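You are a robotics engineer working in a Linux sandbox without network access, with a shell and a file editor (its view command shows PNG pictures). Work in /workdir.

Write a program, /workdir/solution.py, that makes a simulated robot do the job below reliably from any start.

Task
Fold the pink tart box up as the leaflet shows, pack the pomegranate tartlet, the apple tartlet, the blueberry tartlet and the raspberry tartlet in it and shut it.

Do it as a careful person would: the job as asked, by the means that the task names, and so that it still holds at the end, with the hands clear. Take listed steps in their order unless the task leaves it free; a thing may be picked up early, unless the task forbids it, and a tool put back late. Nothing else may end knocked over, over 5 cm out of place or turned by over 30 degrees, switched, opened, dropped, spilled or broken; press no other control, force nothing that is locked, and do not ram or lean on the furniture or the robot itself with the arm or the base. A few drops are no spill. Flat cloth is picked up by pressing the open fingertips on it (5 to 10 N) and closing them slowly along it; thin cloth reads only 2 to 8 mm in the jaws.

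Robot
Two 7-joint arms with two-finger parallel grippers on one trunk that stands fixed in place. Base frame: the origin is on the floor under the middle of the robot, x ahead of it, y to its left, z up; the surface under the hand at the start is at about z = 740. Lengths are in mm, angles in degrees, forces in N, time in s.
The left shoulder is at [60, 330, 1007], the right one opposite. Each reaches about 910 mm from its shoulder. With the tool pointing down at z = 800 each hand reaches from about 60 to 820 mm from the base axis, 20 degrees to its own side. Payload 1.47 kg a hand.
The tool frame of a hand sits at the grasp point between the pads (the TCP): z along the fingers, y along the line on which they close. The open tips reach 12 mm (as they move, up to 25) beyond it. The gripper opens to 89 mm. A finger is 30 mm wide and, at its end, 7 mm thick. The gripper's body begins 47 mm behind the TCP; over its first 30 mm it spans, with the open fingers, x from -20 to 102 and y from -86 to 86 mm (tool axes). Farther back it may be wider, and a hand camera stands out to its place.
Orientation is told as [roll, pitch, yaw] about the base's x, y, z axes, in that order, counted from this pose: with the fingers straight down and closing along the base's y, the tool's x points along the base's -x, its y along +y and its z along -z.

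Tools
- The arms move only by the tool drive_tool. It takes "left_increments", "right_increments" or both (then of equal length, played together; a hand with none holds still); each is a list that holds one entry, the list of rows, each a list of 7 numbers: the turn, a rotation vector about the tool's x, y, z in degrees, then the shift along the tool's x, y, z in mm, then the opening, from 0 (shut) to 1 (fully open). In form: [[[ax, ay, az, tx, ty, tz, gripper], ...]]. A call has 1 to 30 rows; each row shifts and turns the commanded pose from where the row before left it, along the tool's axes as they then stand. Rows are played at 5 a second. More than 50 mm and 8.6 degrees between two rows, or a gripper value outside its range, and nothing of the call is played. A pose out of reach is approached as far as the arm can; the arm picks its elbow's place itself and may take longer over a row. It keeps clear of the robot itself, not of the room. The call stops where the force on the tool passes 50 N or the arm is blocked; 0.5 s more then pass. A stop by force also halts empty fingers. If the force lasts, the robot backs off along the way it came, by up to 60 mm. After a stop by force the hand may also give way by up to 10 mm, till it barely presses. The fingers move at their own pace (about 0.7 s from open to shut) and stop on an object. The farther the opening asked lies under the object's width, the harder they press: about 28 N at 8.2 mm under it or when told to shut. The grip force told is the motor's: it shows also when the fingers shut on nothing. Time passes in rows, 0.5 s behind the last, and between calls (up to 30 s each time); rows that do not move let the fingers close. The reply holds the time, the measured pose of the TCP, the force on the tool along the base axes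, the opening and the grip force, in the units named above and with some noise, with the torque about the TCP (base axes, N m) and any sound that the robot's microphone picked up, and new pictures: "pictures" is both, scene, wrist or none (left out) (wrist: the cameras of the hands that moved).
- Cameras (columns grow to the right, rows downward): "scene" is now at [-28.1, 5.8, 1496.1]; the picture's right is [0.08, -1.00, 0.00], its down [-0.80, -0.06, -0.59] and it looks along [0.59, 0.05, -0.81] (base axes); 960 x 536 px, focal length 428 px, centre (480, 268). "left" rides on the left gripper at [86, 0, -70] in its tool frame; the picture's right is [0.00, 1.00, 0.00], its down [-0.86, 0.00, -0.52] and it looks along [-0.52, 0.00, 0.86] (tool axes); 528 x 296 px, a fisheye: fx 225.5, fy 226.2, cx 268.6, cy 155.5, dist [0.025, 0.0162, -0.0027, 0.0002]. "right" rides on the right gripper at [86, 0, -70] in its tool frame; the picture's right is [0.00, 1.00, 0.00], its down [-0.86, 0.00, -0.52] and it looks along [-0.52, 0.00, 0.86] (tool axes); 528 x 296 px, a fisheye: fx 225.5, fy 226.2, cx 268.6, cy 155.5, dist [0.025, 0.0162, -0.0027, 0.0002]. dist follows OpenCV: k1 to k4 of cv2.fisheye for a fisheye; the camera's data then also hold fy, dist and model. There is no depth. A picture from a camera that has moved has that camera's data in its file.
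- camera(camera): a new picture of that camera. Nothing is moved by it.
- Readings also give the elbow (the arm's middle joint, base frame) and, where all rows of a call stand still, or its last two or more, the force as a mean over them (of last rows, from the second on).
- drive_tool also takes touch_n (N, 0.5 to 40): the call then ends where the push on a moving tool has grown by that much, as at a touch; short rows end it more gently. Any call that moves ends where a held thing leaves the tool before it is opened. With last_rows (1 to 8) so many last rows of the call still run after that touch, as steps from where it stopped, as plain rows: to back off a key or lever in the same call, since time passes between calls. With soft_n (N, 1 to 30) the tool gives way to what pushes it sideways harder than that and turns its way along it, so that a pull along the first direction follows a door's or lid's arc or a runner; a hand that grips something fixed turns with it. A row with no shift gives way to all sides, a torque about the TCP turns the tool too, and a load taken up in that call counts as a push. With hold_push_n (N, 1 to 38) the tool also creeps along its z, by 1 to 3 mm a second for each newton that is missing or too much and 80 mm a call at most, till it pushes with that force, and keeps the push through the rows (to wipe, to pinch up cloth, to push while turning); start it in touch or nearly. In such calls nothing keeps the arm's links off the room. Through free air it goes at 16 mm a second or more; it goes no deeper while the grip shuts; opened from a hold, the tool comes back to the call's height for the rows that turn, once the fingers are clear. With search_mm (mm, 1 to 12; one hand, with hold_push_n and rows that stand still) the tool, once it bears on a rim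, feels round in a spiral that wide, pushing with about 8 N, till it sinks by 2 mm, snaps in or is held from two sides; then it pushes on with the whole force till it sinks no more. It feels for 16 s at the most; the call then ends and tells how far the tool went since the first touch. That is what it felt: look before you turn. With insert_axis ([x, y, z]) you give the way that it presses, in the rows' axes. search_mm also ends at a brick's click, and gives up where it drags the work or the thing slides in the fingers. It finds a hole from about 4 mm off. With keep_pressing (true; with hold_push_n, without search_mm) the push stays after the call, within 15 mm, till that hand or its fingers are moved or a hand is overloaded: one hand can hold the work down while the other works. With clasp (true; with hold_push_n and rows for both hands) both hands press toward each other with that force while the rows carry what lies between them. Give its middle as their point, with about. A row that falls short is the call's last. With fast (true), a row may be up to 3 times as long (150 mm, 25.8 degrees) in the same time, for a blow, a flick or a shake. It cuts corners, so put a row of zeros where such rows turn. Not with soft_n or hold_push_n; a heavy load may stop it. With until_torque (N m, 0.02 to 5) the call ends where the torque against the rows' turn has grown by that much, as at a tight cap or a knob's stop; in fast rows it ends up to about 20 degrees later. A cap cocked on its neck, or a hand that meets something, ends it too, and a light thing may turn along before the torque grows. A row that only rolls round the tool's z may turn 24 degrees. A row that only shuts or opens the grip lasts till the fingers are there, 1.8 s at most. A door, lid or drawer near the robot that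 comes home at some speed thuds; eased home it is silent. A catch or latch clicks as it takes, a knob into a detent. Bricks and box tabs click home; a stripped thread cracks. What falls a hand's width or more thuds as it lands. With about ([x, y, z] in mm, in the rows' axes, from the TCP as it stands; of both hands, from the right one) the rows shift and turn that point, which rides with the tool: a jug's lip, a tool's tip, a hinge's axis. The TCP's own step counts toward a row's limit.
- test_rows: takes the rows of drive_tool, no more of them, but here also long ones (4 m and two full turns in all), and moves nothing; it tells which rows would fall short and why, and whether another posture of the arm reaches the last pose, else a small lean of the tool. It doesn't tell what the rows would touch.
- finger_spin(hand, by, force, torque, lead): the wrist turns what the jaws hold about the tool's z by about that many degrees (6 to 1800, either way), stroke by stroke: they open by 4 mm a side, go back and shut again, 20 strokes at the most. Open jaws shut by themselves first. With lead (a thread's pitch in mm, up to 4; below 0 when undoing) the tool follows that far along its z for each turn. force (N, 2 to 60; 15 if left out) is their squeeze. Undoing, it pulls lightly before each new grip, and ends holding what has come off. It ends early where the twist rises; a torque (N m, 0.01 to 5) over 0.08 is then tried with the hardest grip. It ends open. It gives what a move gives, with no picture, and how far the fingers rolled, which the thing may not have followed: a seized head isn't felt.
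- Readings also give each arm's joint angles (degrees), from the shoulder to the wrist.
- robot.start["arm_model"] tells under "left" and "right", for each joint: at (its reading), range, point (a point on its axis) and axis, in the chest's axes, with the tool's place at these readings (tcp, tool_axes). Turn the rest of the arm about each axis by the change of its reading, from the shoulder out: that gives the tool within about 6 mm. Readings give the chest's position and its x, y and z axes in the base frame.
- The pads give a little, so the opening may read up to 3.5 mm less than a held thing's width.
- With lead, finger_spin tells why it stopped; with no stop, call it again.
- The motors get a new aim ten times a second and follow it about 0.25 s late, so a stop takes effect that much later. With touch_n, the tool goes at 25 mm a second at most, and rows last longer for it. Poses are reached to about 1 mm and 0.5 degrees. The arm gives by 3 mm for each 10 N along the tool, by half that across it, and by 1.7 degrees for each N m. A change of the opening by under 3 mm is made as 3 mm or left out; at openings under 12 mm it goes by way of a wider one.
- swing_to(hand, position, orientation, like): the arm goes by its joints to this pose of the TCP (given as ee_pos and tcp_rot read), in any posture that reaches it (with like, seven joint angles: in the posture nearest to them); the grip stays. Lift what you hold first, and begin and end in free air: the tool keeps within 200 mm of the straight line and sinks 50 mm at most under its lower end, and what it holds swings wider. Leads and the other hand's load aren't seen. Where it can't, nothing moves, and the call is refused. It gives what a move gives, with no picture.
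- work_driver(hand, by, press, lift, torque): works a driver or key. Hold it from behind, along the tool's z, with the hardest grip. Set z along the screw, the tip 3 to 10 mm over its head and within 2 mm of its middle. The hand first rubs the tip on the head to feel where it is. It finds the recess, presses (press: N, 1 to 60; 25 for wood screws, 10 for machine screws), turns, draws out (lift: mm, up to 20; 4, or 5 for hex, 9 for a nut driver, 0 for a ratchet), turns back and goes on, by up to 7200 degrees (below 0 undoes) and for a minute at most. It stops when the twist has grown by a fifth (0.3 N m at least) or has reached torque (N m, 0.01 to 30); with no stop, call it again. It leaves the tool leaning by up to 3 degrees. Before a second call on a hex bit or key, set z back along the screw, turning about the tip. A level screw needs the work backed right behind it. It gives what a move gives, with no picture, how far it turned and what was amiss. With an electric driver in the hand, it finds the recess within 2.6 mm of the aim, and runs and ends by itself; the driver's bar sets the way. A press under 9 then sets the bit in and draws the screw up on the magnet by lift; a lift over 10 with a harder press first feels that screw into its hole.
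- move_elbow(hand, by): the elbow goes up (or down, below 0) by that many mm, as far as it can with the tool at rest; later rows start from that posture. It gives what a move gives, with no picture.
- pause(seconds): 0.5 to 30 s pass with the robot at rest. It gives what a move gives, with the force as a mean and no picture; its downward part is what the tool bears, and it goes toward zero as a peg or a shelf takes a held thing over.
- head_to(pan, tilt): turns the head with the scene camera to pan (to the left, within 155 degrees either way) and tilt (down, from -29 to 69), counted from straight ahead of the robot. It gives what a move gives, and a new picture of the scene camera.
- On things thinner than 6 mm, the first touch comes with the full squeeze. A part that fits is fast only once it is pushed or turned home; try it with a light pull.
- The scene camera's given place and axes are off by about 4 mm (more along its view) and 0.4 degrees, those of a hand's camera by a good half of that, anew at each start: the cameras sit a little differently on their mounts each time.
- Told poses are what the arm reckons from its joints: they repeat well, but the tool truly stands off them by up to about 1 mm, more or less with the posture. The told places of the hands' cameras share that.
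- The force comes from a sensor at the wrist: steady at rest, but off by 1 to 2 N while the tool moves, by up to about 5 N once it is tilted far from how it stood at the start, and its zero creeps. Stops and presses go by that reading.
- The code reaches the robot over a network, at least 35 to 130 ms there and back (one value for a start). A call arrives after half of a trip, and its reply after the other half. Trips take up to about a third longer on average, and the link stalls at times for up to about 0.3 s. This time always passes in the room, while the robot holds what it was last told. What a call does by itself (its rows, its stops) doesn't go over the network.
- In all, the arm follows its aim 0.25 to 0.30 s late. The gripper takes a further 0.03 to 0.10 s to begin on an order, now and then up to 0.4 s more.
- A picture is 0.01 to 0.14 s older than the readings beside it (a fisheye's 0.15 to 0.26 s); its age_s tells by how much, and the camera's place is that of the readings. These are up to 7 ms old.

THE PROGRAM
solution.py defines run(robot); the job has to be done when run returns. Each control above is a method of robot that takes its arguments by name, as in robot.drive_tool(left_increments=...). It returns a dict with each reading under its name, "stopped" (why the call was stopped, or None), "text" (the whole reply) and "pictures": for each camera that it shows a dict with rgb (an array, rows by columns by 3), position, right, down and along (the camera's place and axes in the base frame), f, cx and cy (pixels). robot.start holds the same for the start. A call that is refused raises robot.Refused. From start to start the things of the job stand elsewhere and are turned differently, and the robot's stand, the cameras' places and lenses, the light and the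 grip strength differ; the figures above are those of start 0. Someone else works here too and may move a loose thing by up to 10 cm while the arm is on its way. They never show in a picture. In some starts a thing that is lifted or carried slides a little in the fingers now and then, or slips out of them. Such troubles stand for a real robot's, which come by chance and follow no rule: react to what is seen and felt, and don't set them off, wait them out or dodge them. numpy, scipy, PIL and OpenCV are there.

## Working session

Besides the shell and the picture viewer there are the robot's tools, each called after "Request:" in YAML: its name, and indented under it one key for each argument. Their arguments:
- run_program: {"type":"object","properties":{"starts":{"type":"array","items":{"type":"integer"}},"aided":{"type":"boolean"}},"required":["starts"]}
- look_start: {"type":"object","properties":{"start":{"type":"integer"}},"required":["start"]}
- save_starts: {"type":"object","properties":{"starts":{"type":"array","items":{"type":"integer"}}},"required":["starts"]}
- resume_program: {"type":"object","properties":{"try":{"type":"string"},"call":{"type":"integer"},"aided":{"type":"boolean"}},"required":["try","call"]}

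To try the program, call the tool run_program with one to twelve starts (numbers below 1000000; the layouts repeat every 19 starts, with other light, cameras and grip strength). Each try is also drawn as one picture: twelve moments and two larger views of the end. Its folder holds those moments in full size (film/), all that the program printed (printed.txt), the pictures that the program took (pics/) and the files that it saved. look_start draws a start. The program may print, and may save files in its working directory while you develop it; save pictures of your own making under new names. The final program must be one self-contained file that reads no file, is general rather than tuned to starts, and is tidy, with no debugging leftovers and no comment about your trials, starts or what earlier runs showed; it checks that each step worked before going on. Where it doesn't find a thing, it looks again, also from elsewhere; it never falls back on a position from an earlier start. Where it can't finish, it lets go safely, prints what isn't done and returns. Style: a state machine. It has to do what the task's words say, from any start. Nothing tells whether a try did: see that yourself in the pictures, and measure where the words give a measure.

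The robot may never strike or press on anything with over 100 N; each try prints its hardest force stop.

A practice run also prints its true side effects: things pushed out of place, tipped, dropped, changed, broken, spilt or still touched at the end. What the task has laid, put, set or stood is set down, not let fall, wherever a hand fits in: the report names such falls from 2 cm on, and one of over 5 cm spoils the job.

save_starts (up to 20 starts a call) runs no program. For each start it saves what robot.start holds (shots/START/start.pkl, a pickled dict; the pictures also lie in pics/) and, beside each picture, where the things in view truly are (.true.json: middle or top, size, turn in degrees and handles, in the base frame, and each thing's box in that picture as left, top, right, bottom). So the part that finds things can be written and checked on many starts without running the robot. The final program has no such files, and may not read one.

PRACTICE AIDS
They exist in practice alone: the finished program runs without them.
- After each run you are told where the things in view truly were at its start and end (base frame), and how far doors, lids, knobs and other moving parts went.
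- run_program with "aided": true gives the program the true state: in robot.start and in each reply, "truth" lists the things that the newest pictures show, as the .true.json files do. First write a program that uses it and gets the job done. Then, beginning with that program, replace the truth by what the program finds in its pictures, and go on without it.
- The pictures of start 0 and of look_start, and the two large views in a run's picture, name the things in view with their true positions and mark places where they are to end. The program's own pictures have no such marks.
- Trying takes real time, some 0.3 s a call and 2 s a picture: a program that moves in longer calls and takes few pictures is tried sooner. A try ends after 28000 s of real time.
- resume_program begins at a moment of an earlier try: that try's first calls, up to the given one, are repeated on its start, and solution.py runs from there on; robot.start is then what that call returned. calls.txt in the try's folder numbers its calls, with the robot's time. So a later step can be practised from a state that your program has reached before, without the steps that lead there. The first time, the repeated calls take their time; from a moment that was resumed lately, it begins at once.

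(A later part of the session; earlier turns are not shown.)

View /workdir/v/a.png

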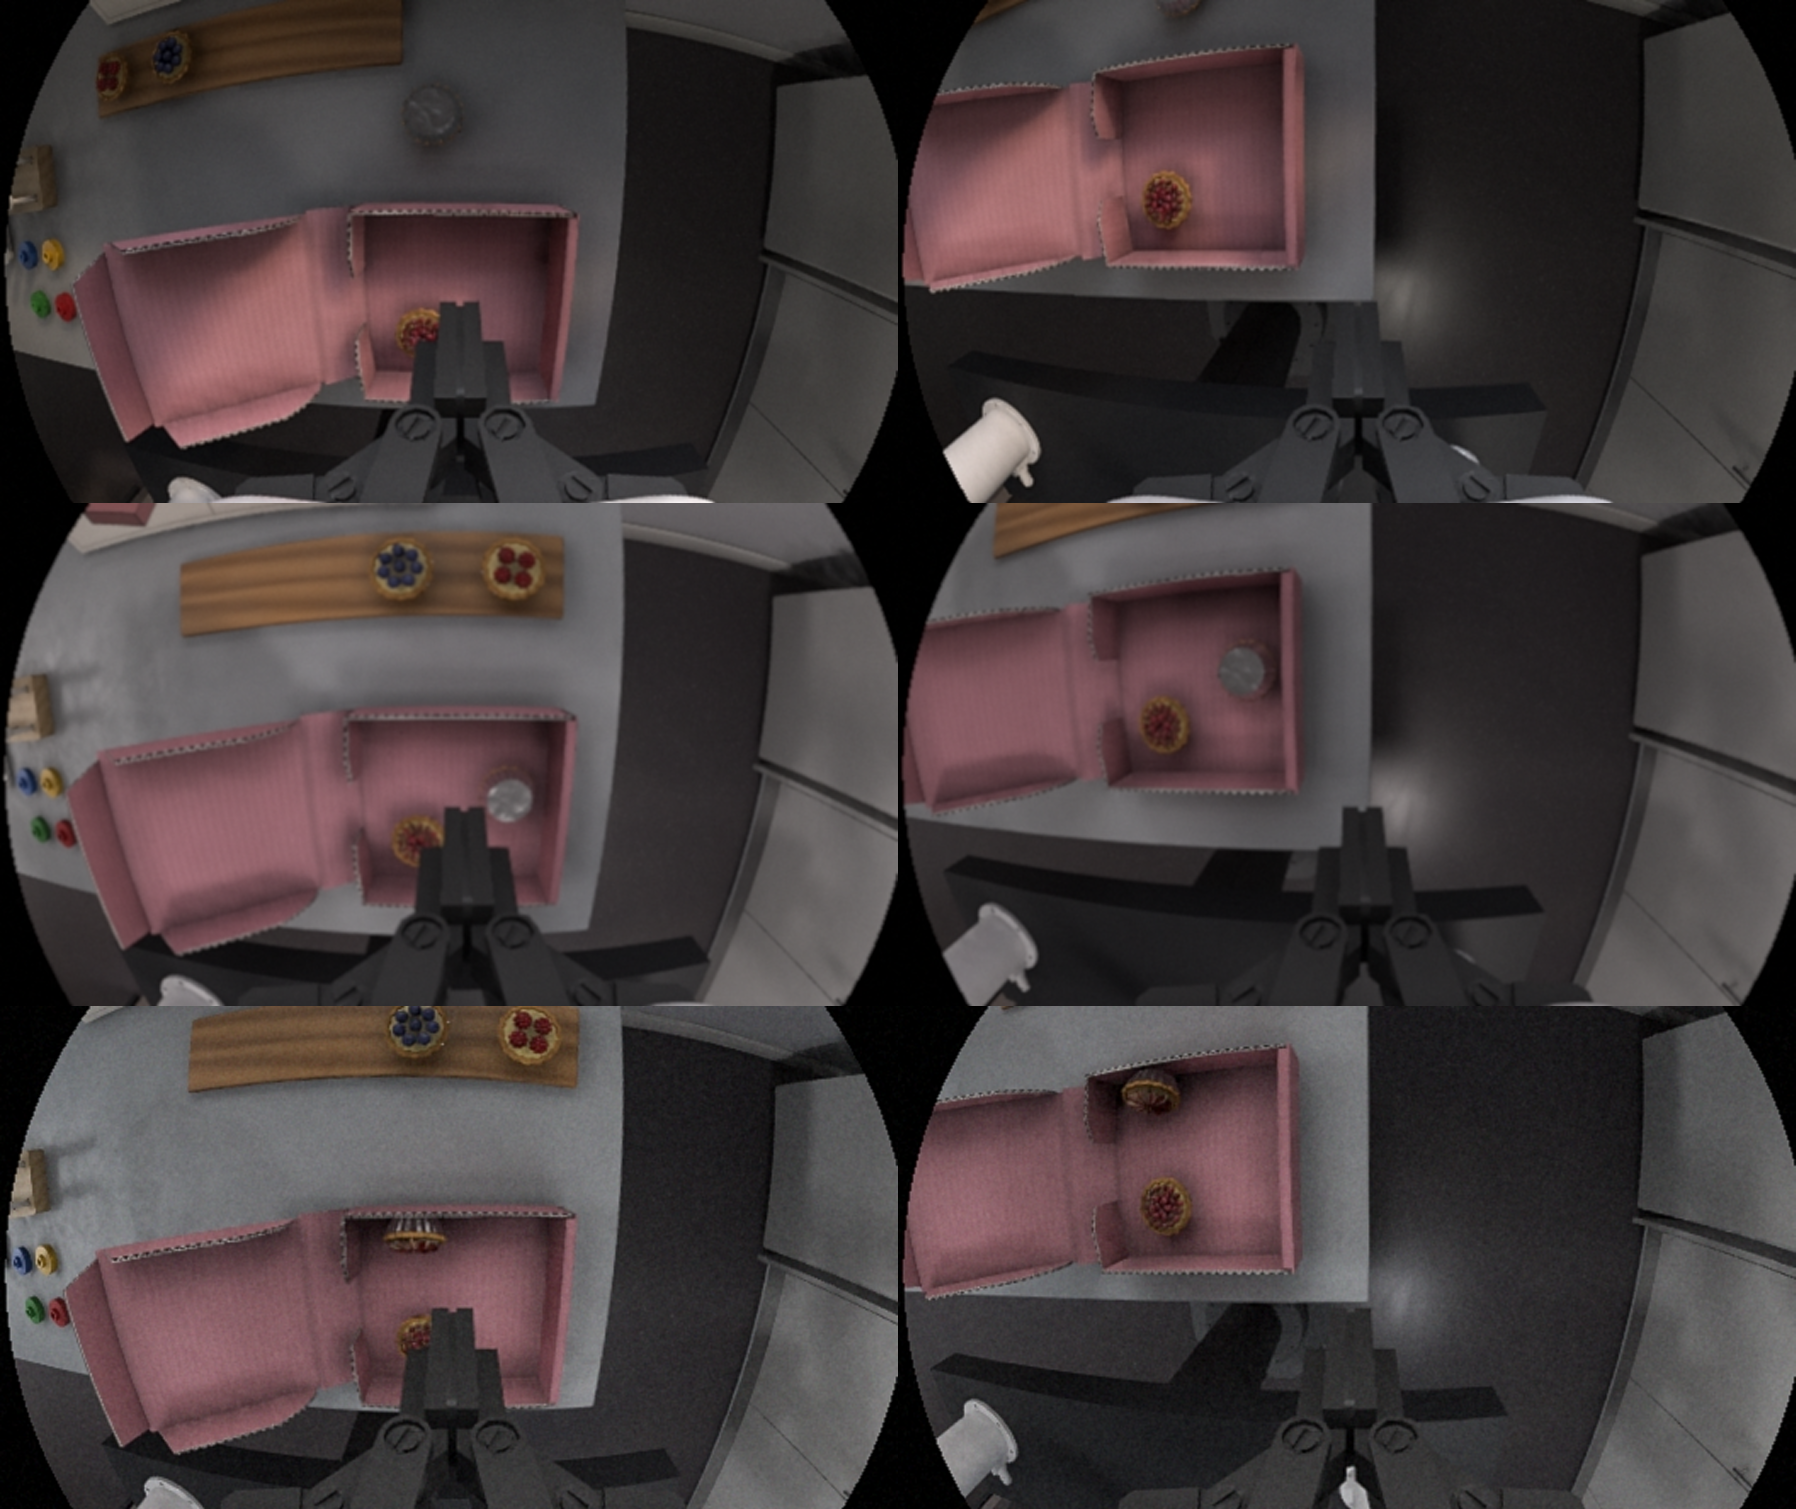

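```bash
cd /workdir && wc -l src/*.py && cat src/a_base.py
```

```text
  226 src/a_base.py
  327 src/b_vision.py
  723 src/c_job.py
 1276 total
"""Fold the pink tart box, pack the four tartlets and shut it.

The job is a state machine (see Job). Before each step the box is measured, by fitting a drawing
of it to a picture, and the next step is chosen from what is still unfolded.

Box frame: origin under the middle of the base, X away from the robot, Y toward the lid, Z up.
Lengths are in mm, angles in degrees, forces in N.
"""
import contextlib
import re
from collections import Counter, namedtuple

import cv2
import numpy as np
from scipy.spatial.transform import Rotation

TABLE = 740.0
LEFT, RIGHT = 'left', 'right'
NEAR, FAR = -1, 1
SHOULDER = {LEFT: (60, 330, 1007), RIGHT: (60, -330, 1007)}
OPEN = 88.9
CAMERA = (86, 0, -70)  # in the tool frame
X, Y, Z = np.eye(3)


class Mishap(Exception):
    """A move or a step did not go as planned."""


# ---------------------------------------------------------------- geometry

Aim = namedtuple('Aim', 'position axes opening')
DOWN = np.diag([-1.0, 1.0, -1.0])


def vec(*values):
    return np.array(values, float)


def cos_sin(angle):
    return np.cos(np.radians(angle)), np.sin(np.radians(angle))


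def turn(axis, angle):
    """Matrix of a turn about 'x', 'y', 'z' or a unit vector."""
    axis = np.eye(3)['xyz'.index(axis)] if isinstance(axis, str) else axis
    return cv2.Rodrigues(axis * np.radians(angle))[0]


def tool(lean=0.0, tip_out=0.0, heading=0.0):
    """Tool axes with the fingers down and the camera toward +X, the fingers then swung toward
    +Y by lean and toward +X by tip_out, and all of it turned about Z by heading."""
    return turn('z', heading) @ turn('y', -tip_out) @ turn('x', lean) @ np.diag([1.0, -1.0, -1.0])


def tip_length(opening):
    """How far the fingertips reach beyond the TCP."""
    return np.sqrt(55 ** 2 - (opening / 2 - 9) ** 2) - 30.04


def wrist(aim):
    return aim.position - 247 * aim.axes[:, 2]


class Frame:
    """A frame that stands on the table."""

    def __init__(self, x, y, yaw=0.0):
        self.origin, self.axes, self.yaw = vec(x, y, TABLE), turn('z', yaw), yaw

    def point(self, local):
        return self.origin + np.asarray(local, float) @ self.axes.T

    def local(self, point):
        return (np.asarray(point, float) - self.origin) @ self.axes

    def aim(self, place, axes, opening=0.0, offset=(0, 0, 0)):
        """Puts the point at offset (tool axes, from the middle of the fingertips) at place."""
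        axes = self.axes @ axes
        return Aim(self.point(place) - axes @ (vec(*offset) + vec(0, 0, tip_length(opening))), axes, opening)

    def against(self, axes, hinge, flat, folded, angle, radius):
        """Shut fingers on the outside of a panel that has turned by angle from flat toward folded."""
        c, s = cos_sin(angle)
        along, outward = c * flat + s * folded, s * flat - c * folded
        corner = np.clip(outward @ axes / 0.3, -1, 1) * vec(15, 6.5, 0)
        return self.aim(vec(*hinge) + radius * along + 1.5 * outward + axes @ corner, axes)

    def pitched(self, angle):
        """This frame tipped up about the foot of the front wall."""
        frame, foot = Frame(0, 0, self.yaw), vec(0, -93, 0)
        frame.axes = self.axes @ turn('x', angle)
        frame.origin = self.point(foot) - frame.axes @ foot
        return frame


# ---------------------------------------------------------------- arms

class Arms:
    """Moves of both hands through absolute aims, on top of the robot's incremental rows."""

    def __init__(self, robot):
        self.robot, self.reading = robot, dict(robot.start)
        self.aim = {hand: self.measured(hand) for hand in (LEFT, RIGHT)}
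        self.clicks = 0
        self.gripping = None  # the hand that is meant to have something in its jaws

    def call(self, control, **arguments):
        try:
            reply = getattr(self.robot, control)(**arguments)
        except self.robot.Refused as refusal:
            raise Mishap(f'{control} was refused: {refusal}') from refusal
        self.reading.update(reply)
        self.clicks += sum(line.count('click') for line in reply['text'].splitlines() if line.startswith('heard'))
        return reply

    def measured(self, hand):
        axes = Rotation.from_euler('xyz', self.reading[hand + '_tcp_rot'], degrees=True).as_matrix() @ DOWN
        return Aim(vec(*self.reading[hand + '_ee_pos']), axes, float(np.clip(self.opening(hand), 0, OPEN)))

    def opening(self, hand):
        return self.reading[hand + '_opening']

    def squeeze(self, hand):
        return self.reading[hand + '_finger_force']

    def tip(self, hand):
        position, axes, opening = self.measured(hand)
        return position + axes[:, 2] * tip_length(opening)

    def sync(self, hand):
        self.aim[hand] = self.measured(hand)._replace(opening=self.aim[hand].opening)

    def subdivide(self, hand, way, step):
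        aims = [self.aim[hand]]
        for goal in way:
            start = aims[-1]
            shift = goal.position - start.position
            twist = Rotation.from_matrix(start.axes.T @ goal.axes).as_rotvec()
            count = int(max(np.linalg.norm(shift) / step, np.degrees(np.linalg.norm(twist)) / 8.3)) + 1
            aims += [Aim(start.position + shift * k, start.axes @ Rotation.from_rotvec(twist * k).as_matrix(),
                         goal.opening) for k in np.arange(1, count + 1) / count]
        return aims[1:]

    def rows(self, hand, aims):
        rows = []
        for start, goal in zip([self.aim[hand]] + aims, aims):
            twist = np.degrees(Rotation.from_matrix(start.axes.T @ goal.axes).as_rotvec())
            rows.append([*twist.tolist(), *((goal.position - start.position) @ start.axes).tolist(),
                         float(goal.opening / OPEN)])
        return rows

    def move_together(self, ways, step=40.0, **options):
        """Plays a way for each hand. Tells whether it ended at a touch that was asked for."""
        paths = {hand: self.subdivide(hand, way, step) for hand, way in ways.items()}
        length = max(map(len, paths.values()))
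        paths = {hand: path + path[-1:] * (length - len(path)) for hand, path in paths.items()}
        for first in range(0, length, 30):
            rows = {hand + '_increments': [self.rows(hand, path[first:first + 30])] for hand, path in paths.items()}
            reply = self.call('drive_tool', **rows, **options)
            trouble = reply['stopped'] or next((s for s in reply['text'].splitlines() if 'out of reach' in s), '')
            for hand, path in paths.items():
                self.aim[hand] = path[first:first + 30][-1]
                if trouble or 'hold_push_n' in options:
                    self.sync(hand)
            if 'as was asked' in trouble:
                return True
            if 'left the tool' in trouble and f'{self.gripping} hand' not in trouble:
                # Card that gives way between the jaws is reported as lost; the way goes on from there.
                row = re.search(r'row (\d+)', trouble)
                done = min(first + (int(row[1]) if row else 30), length) - 1
                return self.move_together({hand: path[done:] for hand, path in paths.items()}, step, **options)
            if trouble:
                for hand in paths:
                    self.aim[hand] = self.measured(hand) if hand != self.gripping else self.aim[hand]
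                raise Mishap(trouble)
        return False

    def move(self, hand, way, **options):
        return self.move_together({hand: way}, **options)

    def swing(self, hand, aim, like):
        orientation = Rotation.from_matrix(aim.axes @ DOWN).as_euler('xyz', degrees=True)
        reply = self.call('swing_to', hand=hand, position=aim.position.tolist(), orientation=orientation.tolist(),
                          like=[float(angle) for angle in like])
        self.sync(hand)
        if reply['stopped']:
            raise Mishap(reply['stopped'])

    def raise_elbow(self, hand):
        """Leaning the tool to and fro lets the elbow sink, and with it the wrist toward the table."""
        reach = wrist(self.aim[hand]) - SHOULDER[hand]
        elbow, up = (v - reach * (v @ reach) / (reach @ reach)
                     for v in (vec(*self.reading[hand + '_elbow']) - SHOULDER[hand], Z))
        room = np.linalg.norm(elbow) * np.linalg.norm(up) - elbow[2]
        if room > 25:
            with contextlib.suppress(Mishap):
                self.call('move_elbow', hand=hand, by=float(room))
            self.sync(hand)

    def press(self, hand, aim, force):
        """Bears down from just above aim and keeps doing so while the other hand works."""
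        self.move(hand, [aim._replace(position=aim.position + vec(0, 0, 3))])
        # The arm yields away from its shoulder under load; pressing a little toward it cancels that.
        home = (SHOULDER[hand] - aim.position) * vec(1, 1, 0)
        way = (0.3 * home / np.linalg.norm(home) - vec(0, 0, 1)) @ aim.axes
        self.move(hand, [self.aim[hand]] * 8, hold_push_n=force, keep_pressing=True,
                  insert_axis=(way / np.linalg.norm(way)).tolist())

    def lift(self, hand, height):
        """Straight up. After a press the robot's own aim lies deeper than the tool, hence the sync."""
        above = self.aim[hand]._replace(position=self.aim[hand].position + vec(0, 0, height))
        self.move(hand, [above, above])
        self.sync(hand)

    def set_opening(self, hand, opening, rows=3):
        self.move(hand, [self.aim[hand]._replace(opening=opening)] * rows)

    def wait(self, seconds):
        self.call('pause', seconds=float(seconds))

    def picture(self, camera, control='camera', **arguments):
        """A new picture, with the places of the hands that may show in it."""
        picture = self.call(control, **(arguments or {'camera': camera}))['pictures'][camera]
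        return dict(picture, position=vec(*picture['position']), hands=[*map(self.measured, (LEFT, RIGHT))])
```

```bash
cd /workdir && sed -n 1,380p src/c_job.py
```

```text
# ---------------------------------------------------------------- poses on the box

END = {LEFT: 1, RIGHT: -1}  # the end of the box, along Y, at which a hand works
OTHER = {LEFT: RIGHT, RIGHT: LEFT}
FRONT_WALL = -88.3  # Y of the middle of the doubled front wall
AJAR = 28  # the opening of jaws that pass over that wall


def leaning(hand, side=FAR):
    """Each wrist leans away from the other hand, and the right one off its shoulder when it works near it."""
    return tool(-15 * END[hand], tip_out=-11 if (hand, side) == (RIGHT, NEAR) else 0)


def bearing(hand, place):
    """The heading from a hand's shoulder to a place."""
    away = place - SHOULDER[hand]
    return np.clip(np.degrees(np.arctan2(away[1], away[0])), -45, 45)


def fork(box, side, angle, y, opening):
    """Level jaws, from beyond the table's edge, round the front ear of a side that stands at angle."""
    c, s = cos_sin(angle)
    axes = turn('y', -side * angle) @ tool(90, heading=-8 if side == NEAR else 0)
    return box.aim((side * (86.6 + 30 * c), y, 1.5 + 30 * s), axes, opening)


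def on_side(box, side, angle, radius=38):
    return box.against(leaning(RIGHT, side), (side * 86.6, -55, 1.5), side * X, Z, angle, radius)


def on_ear(box, hand, side, angle):
    return box.against(leaning(hand, side), (side * 87, END[hand] * 88.3, 12), END[hand] * Y, -side * X, angle, 40)


def on_inner_wall(box, front, top):
    """Behind the inner wall, with the front wall at front and its two upper creases at top in all."""
    (c, s), (c_top, s_top) = cos_sin(front), cos_sin(front + top / 2)
    hinge = (0, -91.6 - 50.9 * c - 6.7 * c_top, 1.5 + 50.9 * s + 6.7 * s_top)
    return box.against(tool(np.interp(front + top, (70, 190), (45, 0))), hinge, -Y, Z, front + top, 36)


def across_front(box, angle):
    """One finger on the upright front wall, the other on the inner wall, which is angle from flat."""
    c, s = cos_sin(angle - 180)
    y, z = -85 + 36 * c + 1.5 * s, 52.4 - 36 * s + 1.5 * c
    lean = np.interp(angle, (150, 180, 210, 270), (40, 25, 3, 0))
    opening = (y + 93.1) / cos_sin(lean)[0]
    return box.aim((0, y + 3, z), tool(lean), opening, (0, -opening / 2, 0))


def pinching(box, lean, width, opening):
    """The outer pad on the top of the upright front wall, the inner one width from it."""
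    return box.aim((0, -93.1, 52), tool(lean), width, (0, width / 2, -30))._replace(opening=opening)


def under_lid(box, angle, radius):
    """Behind the lid, which turns together with the back wall."""
    return box.against(tool(-np.interp(angle, (0, 45, 90), (35, 45, 30))), (0, 91.6, 1.5), Y, Z, angle, radius)


def on_lid(box, axes, back, angle, radius):
    """On the outside of the lid, with the back wall at back and the lid at angle from flat."""
    c, s = cos_sin(back)
    return box.against(axes, (0, 91.6 + 51.1 * c, 1.5 + 51.1 * s), Y, Z, angle, radius)


def claw(box, gap, opening=OPEN):
    """One finger on the lid, which is gap degrees from shut, the other behind the back wall."""
    c, s = cos_sin(gap)
    y, z = 91.6 - 79 * c + 1.5 * s, 52.6 + 79 * s + 1.5 * c
    return box.aim((0, y, z), tool(-np.degrees(np.arccos((94.5 - y) / OPEN))), opening, (0, opening / 2, 0))


def on_hanging_flap(box, gap, angle):
    c, s = cos_sin(gap)
    return box.against(tool(38), (0, 91.6 - 173 * c, 52.6 + 173 * s), Y, Z, 180 - gap + angle, 23)


# ---------------------------------------------------------------- the job

class Job:
    """Each state does one step, looks at the result and returns the state that comes next."""

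    PARKED = {RIGHT: ((470, -450, 260), (-16, -10, 0, 120, 0, 70, -16)),
              LEFT: ((470, 400, 260), (-10, -10, 0, 120, 0, 70, -10))}
    FORK_POSTURE = (-57, 39, -6, 114, 42, 113, -75)
    SLOTS = ((-35, 35), (-35, -35), (35, -35), (35, 35))
    ENTRY = ((160, 67), (130, 86), (70, 86))  # X and height of a carried tartlet on its way in, at Y = 35
    MOST_TRIES = {'survey': 4, 'place_blank': 10, 'pack': 22}

    def __init__(self, robot):
        self.arms = Arms(robot)
        self.box = self.corner = self.board = None
        self.mount = {}
        self.folds = dict.fromkeys(PANELS, 0.0)
        self.tartlets, self.packed = {}, {}  # by name: where last seen; in which slot
        self.holder = None  # the hand that keeps the box in place
        self.check = None  # the look that belongs to the step under way
        self.tries = Counter()

    def run(self):
        state = self.survey
        while state:
            self.tries[state.__name__] += 1
            if self.tries[state.__name__] > self.MOST_TRIES.get(state.__name__, 8):
                return self.give_up(state)
            try:
                state = state()
            except Mishap as mishap:
                print(f'{state.__name__}: {mishap}')
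                if not self.recover():
                    return self.give_up(state)
        print('The box is folded, packed and shut.')

    # ------------------------------------------------------------ states

    def survey(self):
        for hand, (place, posture) in self.PARKED.items():
            self.arms.swing(hand, Frame(0, 0).aim(place, tool(), OPEN), posture)
        pan = (0, 20, -20, 0)[self.tries['survey'] - 1]
        picture = self.arms.picture('scene', 'head_to', pan=pan, tilt=52)
        box, _, mismatch = fit_box(picture, search_box(picture, Frame(450, 0), self.folds, 350, 50), self.folds)
        self.board = find_board(picture, box)
        if mismatch > 0.12 or self.board is None:
            return self.survey
        self.box, self.corner = box, find_table(picture, box.origin[:2] - (160, 270), 200)
        return self.calibrate

    def calibrate(self):
        """The flat blank serves as a target to find how each hand's camera sits."""
        hand = next((hand for hand in (RIGHT, LEFT) if hand not in self.mount), None)
        if not hand:
            return self.find_row
        self.park(OTHER[hand])
        pictures = [self.view_from(hand, self.box.point((0, 60, height)), heading)
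                    for heading, height in ((-45, 330), (45, 270), (0, 310))]
        self.measure(pictures[-1], {})
        self.mount[hand] = mount_error(pictures, self.box)
        self.corner = find_table(remounted(pictures[-1], self.mount[hand]), self.corner, 30)
        return self.calibrate

    def find_row(self):
        self.search_tartlets(TARTLETS)
        return self.place_blank

    def place_blank(self):
        """The front wall and its ears have to overhang the table's right edge, to be lifted from below."""
        self.stand_by(RIGHT)
        self.look(LEFT, 50, height=310)
        return self.place_blank if self.drag_to_edge(slack=7 if self.tries['place_blank'] < 6 else 10) else self.start_sides

    def start_sides(self):
        """Rolls each side up by its front ear, far enough for a finger to get behind it."""
        self.hold_base(LEFT, 25)
        low = [side for side in (NEAR, FAR) if self.folds[named(side, 'side')] < 32]
        if not low:
            return self.set_sides
        if self.drag_to_edge(slack=10):
            return self.place_blank
        arms, box = self.arms, self.box
        above = lambda side: box.aim((side * 100, -175, 85), tool(90), 18)
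        arms.set_opening(RIGHT, 18)
        arms.swing(RIGHT, box.aim((-60, -200, 130), tool(90), 18), self.FORK_POSTURE)
        with self.checked(RIGHT, -170, {named(side, 'side'): 43 for side in low}):
            for side in low:
                start = self.folds[named(side, 'side')]
                arms.move(RIGHT, [above(side)] + [fork(box, side, start, -167, 18)] * 2)
                arms.move(RIGHT, [fork(box, side, start, -126, 18), fork(box, side, start, -126, 9)], step=15)
                roll = [*np.linspace(start, 96, 13), *[96] * 8, *range(88, 55, -8)]
                arms.move(RIGHT, [fork(box, side, angle, -126, 9) for angle in roll]
                          + [fork(box, side, 56, -126, 18), fork(box, side, 56, -167, 18), above(side)])
            arms.move(RIGHT, [box.aim((60, -180, 120), tool(45))])
        return self.start_sides

    def set_sides(self):
        """Card springs back, so a side is bent far over and kept there for a while."""
        self.hold_base(LEFT, 25)
        side = self.first_below((FAR, NEAR), 'side', 85)
        if not side:
            return self.fold_front_ears
        box, again = self.box, self.again(named(side, 'side'))
        way = [box.aim((side * 147, -55, z), leaning(RIGHT, side)) for z in (75, 22)] + [on_side(box, side, 90, 30)]
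        way += [on_side(box, side, angle) for angle in (105, 120, 135, 146, 156, 165 + 2 * again)]
        with self.checked(RIGHT, -170, {named(side, 'side'): 90, named(side, 'front ear'): -25}):
            self.arms.move(RIGHT, way, step=25)
            self.arms.wait(12 + 6 * again)
            self.arms.move(RIGHT, [on_side(box, side, angle) for angle in (140, 120, 100, 70)]
                           + [box.aim((side * 125, -55, 75), leaning(RIGHT, side))])
        # The back ear is out of sight from here; the wall that it meets bends it as far as its twin.
        self.folds[named(side, 'back ear')] = self.folds[named(side, 'front ear')]
        return self.set_sides

    def fold_front_ears(self):
        self.hold_base(LEFT, 25)
        return self.fold_front_ears if self.fold_ear(RIGHT, 'front ear') else self.fold_back_ears

    def fold_back_ears(self):
        self.hold_base(RIGHT, -40)
        return self.fold_back_ears if self.fold_ear(LEFT, 'back ear') else self.square_sides

    def square_sides(self):
        """Folding the ears levers the sides outward; the front only rolls over ears that stand level."""
        self.hold_base(LEFT, 55)
        box, angle = self.box, 95 + 3 * self.again('squaring')
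        with self.checked(RIGHT, -170, {named(side, 'side'): 90 for side in (NEAR, FAR)}):
            for side in (FAR, NEAR):
                outside = [box.aim((side * 135, -55, z), leaning(RIGHT, side)) for z in (80, 38)]
                self.arms.move(RIGHT, outside + [on_side(box, side, angle)] * 6 + outside[::-1], step=25)
        askew = self.first_below((NEAR, FAR), 'side', 84)
        return self.square_sides if askew and self.tries['square_sides'] < 4 else self.bend_front

    def bend_front(self):
        """Lifts the front wall from below and bends the inner wall over it, to set the creases."""
        self.hold_base(LEFT, 55)
        if self.folds['front'] > 25 and self.folds['top'] + self.folds['inner'] > 45:
            return self.roll_front
        if self.drag_to_edge(slack=16):
            return self.bend_front
        box = self.box
        way = [box.aim((0, -235, z), tool(45)) for z in (75, -28)]
        way += [on_inner_wall(box, front, max(front, 0) / 4) for front in (-16, *range(0, 81, 10), 88, 88)]
        way += [on_inner_wall(box, 90, top) for top in (*range(40, 131, 15), *[140] * 10, 100, 70, 40)]
        with self.checked(RIGHT, -170, {'front': 48, 'top': 53, 'inner': 17}):
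            self.arms.move(RIGHT, way + [box.aim((0, -100, 125), tool(30))])
        return self.bend_front

    def roll_front(self):
        """Squeezes the inner wall down over the ears. The jaws close aslant, so that the inner pad
        drags it upward and its tabs clear the base."""
        if self.folds['front'] > 80:
            return self.lock_front
        self.hold_base(LEFT, 55)
        arms, box = self.arms, self.box
        self.check = (RIGHT, -170, {'front': 55, 'top': 57, 'inner': 40})
        outer_finger = lambda y, z: box.aim((0, y, z), tool(42), OPEN, (0, OPEN / 2, 0))
        way = [outer_finger(y, z) for y, z in ((-190, 115), (-180, 75), (-150, 30), (-130, 20), (-130, 20))]
        way += [outer_finger(-91.6 - 40 * c, 40 * s) for c, s in map(cos_sin, (45, 60, 75, 85, 93, 93))]
        arms.move(RIGHT, way)
        arms.move(RIGHT, [across_front(box, angle) for angle in np.repeat((150, 165, 180, 195, 210, 225, 235), 2)])
        for _ in range(3):
            for stage in ((-12, 34, 33), (-12, 28, 25), (-12, 22, 18), (-11, 17, 12), (-6, 13, 2), (0, 9.7, 2)):
                arms.move(RIGHT, [pinching(box, *stage)] * 2)
            if 8 < arms.opening(RIGHT) < 12:
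                break
        else:
            raise Mishap('the front wall has not closed up')
        self.folds.update(front=90, top=90, inner=90, **{named(side, 'front ear'): 90 for side in (NEAR, FAR)})
        return self.lock_front

    def lock_front(self):
        """The pads drag the inner wall down till both tabs click into their slots; a press sends them home."""
        if self.folds['front'] < 80:
            return self.roll_front
        arms, box = self.arms, self.box
        with self.checked(RIGHT, -150, {'front': 90, 'top': 90, 'inner': 90}):
            if not 8 < arms.opening(RIGHT) < 12:
                self.close_on_front()
            for force in (24, 29, 35):
                if arms.clicks < 2:
                    arms.move(RIGHT, [arms.aim[RIGHT]] * 8, hold_push_n=force)
            arms.set_opening(RIGHT, AJAR)
            arms.lift(RIGHT, 60)
            arms.move(RIGHT, [box.aim((0, FRONT_WALL, 80), tool(), opening) for opening in (AJAR, 0, 0, 0)])
            arms.press(RIGHT, box.aim((0, FRONT_WALL, 55), tool()), 24)
            arms.lift(RIGHT, 50)
        if self.folds['front'] < 80 or (arms.clicks < 2 and self.again('locking') < 3):
            return self.lock_front
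        self.folds.update(front=90, top=90, inner=90)
        return self.raise_back

    def raise_back(self):
        self.swing_lid_up(reach=335, radius=243, angle=92)
        return self.lay_lid if self.folds['back'] > 20 else self.raise_back

    def lay_lid(self):
        """The flap and the wings can only be creased against the table, so the lid goes back onto it."""
        self.grip_front()
        way = [self.box.against(tool(), (0, 91.6, 1.5), Y, -Z, -angle, 130) for angle in (*range(70, 0, -7), *[1] * 6)]
        with self.checked(LEFT, 200, {'back': 6, 'lid': 0}, height=310):
            self.arms.move(LEFT, [self.box.aim((0, 140, 260), tool())] + way + [self.box.aim((0, 215, 120), tool())])
        return self.fold_flap if self.lid_angle() < 20 else self.lay_lid

    def fold_flap(self):
        """The flap is left short of square: pressing on the front wall, it is what keeps the lid shut."""
        if self.folds['flap'] > 48:
            return self.fold_wings
        on_flap = lambda a: self.box.against(tool(-np.interp(a, (40, 120), (40, 15))), (0, 315.7, 1.5), Y, Z, a, 30)
        with self.checked(LEFT, 200, {'flap': 62, 'back': 6, 'lid': 0}, height=310):
            self.reach_under(0, 345 if self.folds['flap'] < 20 else 325, tool(-40))
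            self.pin_lid(0)
            angles = (45, 58, 70, 85, 100, 115, *[125 + 6 * self.again('flap')] * 8, 100, 70, 45)
            self.arms.move(LEFT, [*map(on_flap, angles), self.box.aim((0, 360, 70), leaning(LEFT))])
            self.let_go()
        return self.fold_flap

    def fold_wings(self):
        side = self.first_below((FAR, NEAR), 'wing', 81)
        if not side:
            return self.open_lid
        wing = named(side, 'wing')
        again = self.again(wing)
        pusher = lambda lean: tool(-lean, heading=lean / 4 - 28 if side == NEAR else 0)
        with self.checked(LEFT, 200, {wing: 90, 'back': 6, 'lid': 0}, height=310):
            if self.folds[wing] < 25:
                self.reach_under(side * 120, 285, pusher(45))
                entry = ((115, 285, 11, 45), (109, 285, 15, 45), (103, 284, 17, 45), (99, 282, 19, 45),
                         (99, 282, 19, 45), (103, 272, 22, 35), (103, 263, 26, 20))
            else:
                entry = ((143, 263, 75, 20), (143, 263, 17, 20), (103, 263, 22, 20))
            self.pin_lid(side * 12)
            way = [self.box.aim((side * x, y, z), pusher(lean)) for x, y, z, lean in entry]
            angles = (100, 115, 130, 145, 160, *[169 + again] * (15 + 15 * again), 140, 110, 80, 60)
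            way += [self.box.against(pusher(20), (side * 82, 263, 1.5), side * X, Z, angle, 31) for angle in angles]
            self.arms.move(LEFT, way + [self.box.aim((side * 115, 263, 75), pusher(20))])
            self.let_go()
        return self.fold_wings

    def open_lid(self):
        self.swing_lid_up(reach=303, radius=205, angle=103)
        return self.pack if self.lid_angle() > 25 else self.open_lid

    def pack(self):
        """A tartlet counts as packed once it has been seen standing in a free corner of the box."""
        self.let_go()
        name = next((name for name in TARTLETS if name not in self.packed), None)
        if not name:
            return self.shut_lid
        if name not in self.tartlets:
            self.search_tartlets([name])
        free = [slot for slot in self.SLOTS if slot not in self.packed.values()]
        place = self.box.local(self.tartlets[name])[:2]
        slot = min(free, key=lambda slot: np.linalg.norm(place - slot))
        if self.inside_box(self.tartlets[name]) and min(place * np.sign(slot)) > 25:
            self.packed[name] = slot
            return self.pack
        place = self.tartlets.pop(name)
        lean, hand, slot = self.plan_carry(place, free)
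        if self.pick(name, place, hand, lean):
            self.set_into_box(hand, lean, slot)
            self.tartlets[name] = self.locate(hand, name, self.box.origin)
        return self.pack

    def shut_lid(self):
        """The left hand brings the lid over while the right one backs the box, then tucks the flap in."""
        self.park(LEFT)
        self.look(RIGHT, -100, {name: self.folds[name] for name in ('back', 'lid')}, height=310)
        if self.lid_angle() < 22:
            return self.open_lid
        arms, box, start = self.arms, self.box, min(self.lid_angle() - 16, 30)
        self.check = (RIGHT, -100, {'back': 60, 'lid': 40})
        backing = [box.aim((0, y, z), tool(38)) for y, z in ((-120, 90), (-112, 38), (-99, 38), (-99, 38))]
        arms.move(RIGHT, backing)
        arms.move(LEFT, [box.aim((0, 360, 250), tool(-30))])
        arms.raise_elbow(LEFT)
        pusher = lambda angle: tool(-np.interp(angle, (100, 155), (45, 32)))
        arms.move(LEFT, [under_lid(box, start - 5, 265)] + [under_lid(box, a, 205) for a in np.linspace(start, 97, 15)])
        arms.move(LEFT, [on_lid(box, pusher(angle), 89, angle, 79) for angle in (*range(105, 156, 7), *[154] * 8)]
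                  + [claw(box, 25, opening) for opening in (0, 15, 30, 45, 60, 75, OPEN, OPEN, OPEN)])
        arms.move(RIGHT, [box.aim((0, -135, 45), tool(38)), box.aim((0, -130, 125), tool(38))]
                  + [on_hanging_flap(box, 25, angle) for angle in (40, 55, 70, 80, 90, 100, 110, 116, 116, 116)], step=25)
        descent = ((22, 114), (19, 112), (16, 110), (16, 110), (13.5, 108), (11.5, 106), (11.5, 106))
        arms.move_together({LEFT: [claw(box, gap) for gap, _ in descent],
                            RIGHT: [on_hanging_flap(box, gap, angle) for gap, angle in descent]})
        arms.move(RIGHT, [box.aim((0, -105, 66), tool(38)), box.aim((0, -105, 100), tool(38)),
                          box.aim((0, -62, 98), tool(28))], step=15)
        gaps = (10, 8, 6, 4, 2, 1, 0, 0)
        arms.move_together({LEFT: [claw(box, gap + 3) for gap in gaps],
                            RIGHT: [on_lid(box, tool(28), 90, 180 - gap, 152) for gap in gaps]})
        arms.wait(5)
        for hand in (LEFT, RIGHT):
            arms.lift(hand, 80)
        return self.check_lid

    def check_lid(self):
        """The head's slanting view shows a lid that stands only a little ajar."""
        self.finish()
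        self.measure(self.arms.picture('scene'), {'back': 88, 'lid': 92, 'flap': 88})
        return self.finish if self.lid_angle() > 173 else self.shut_lid
```

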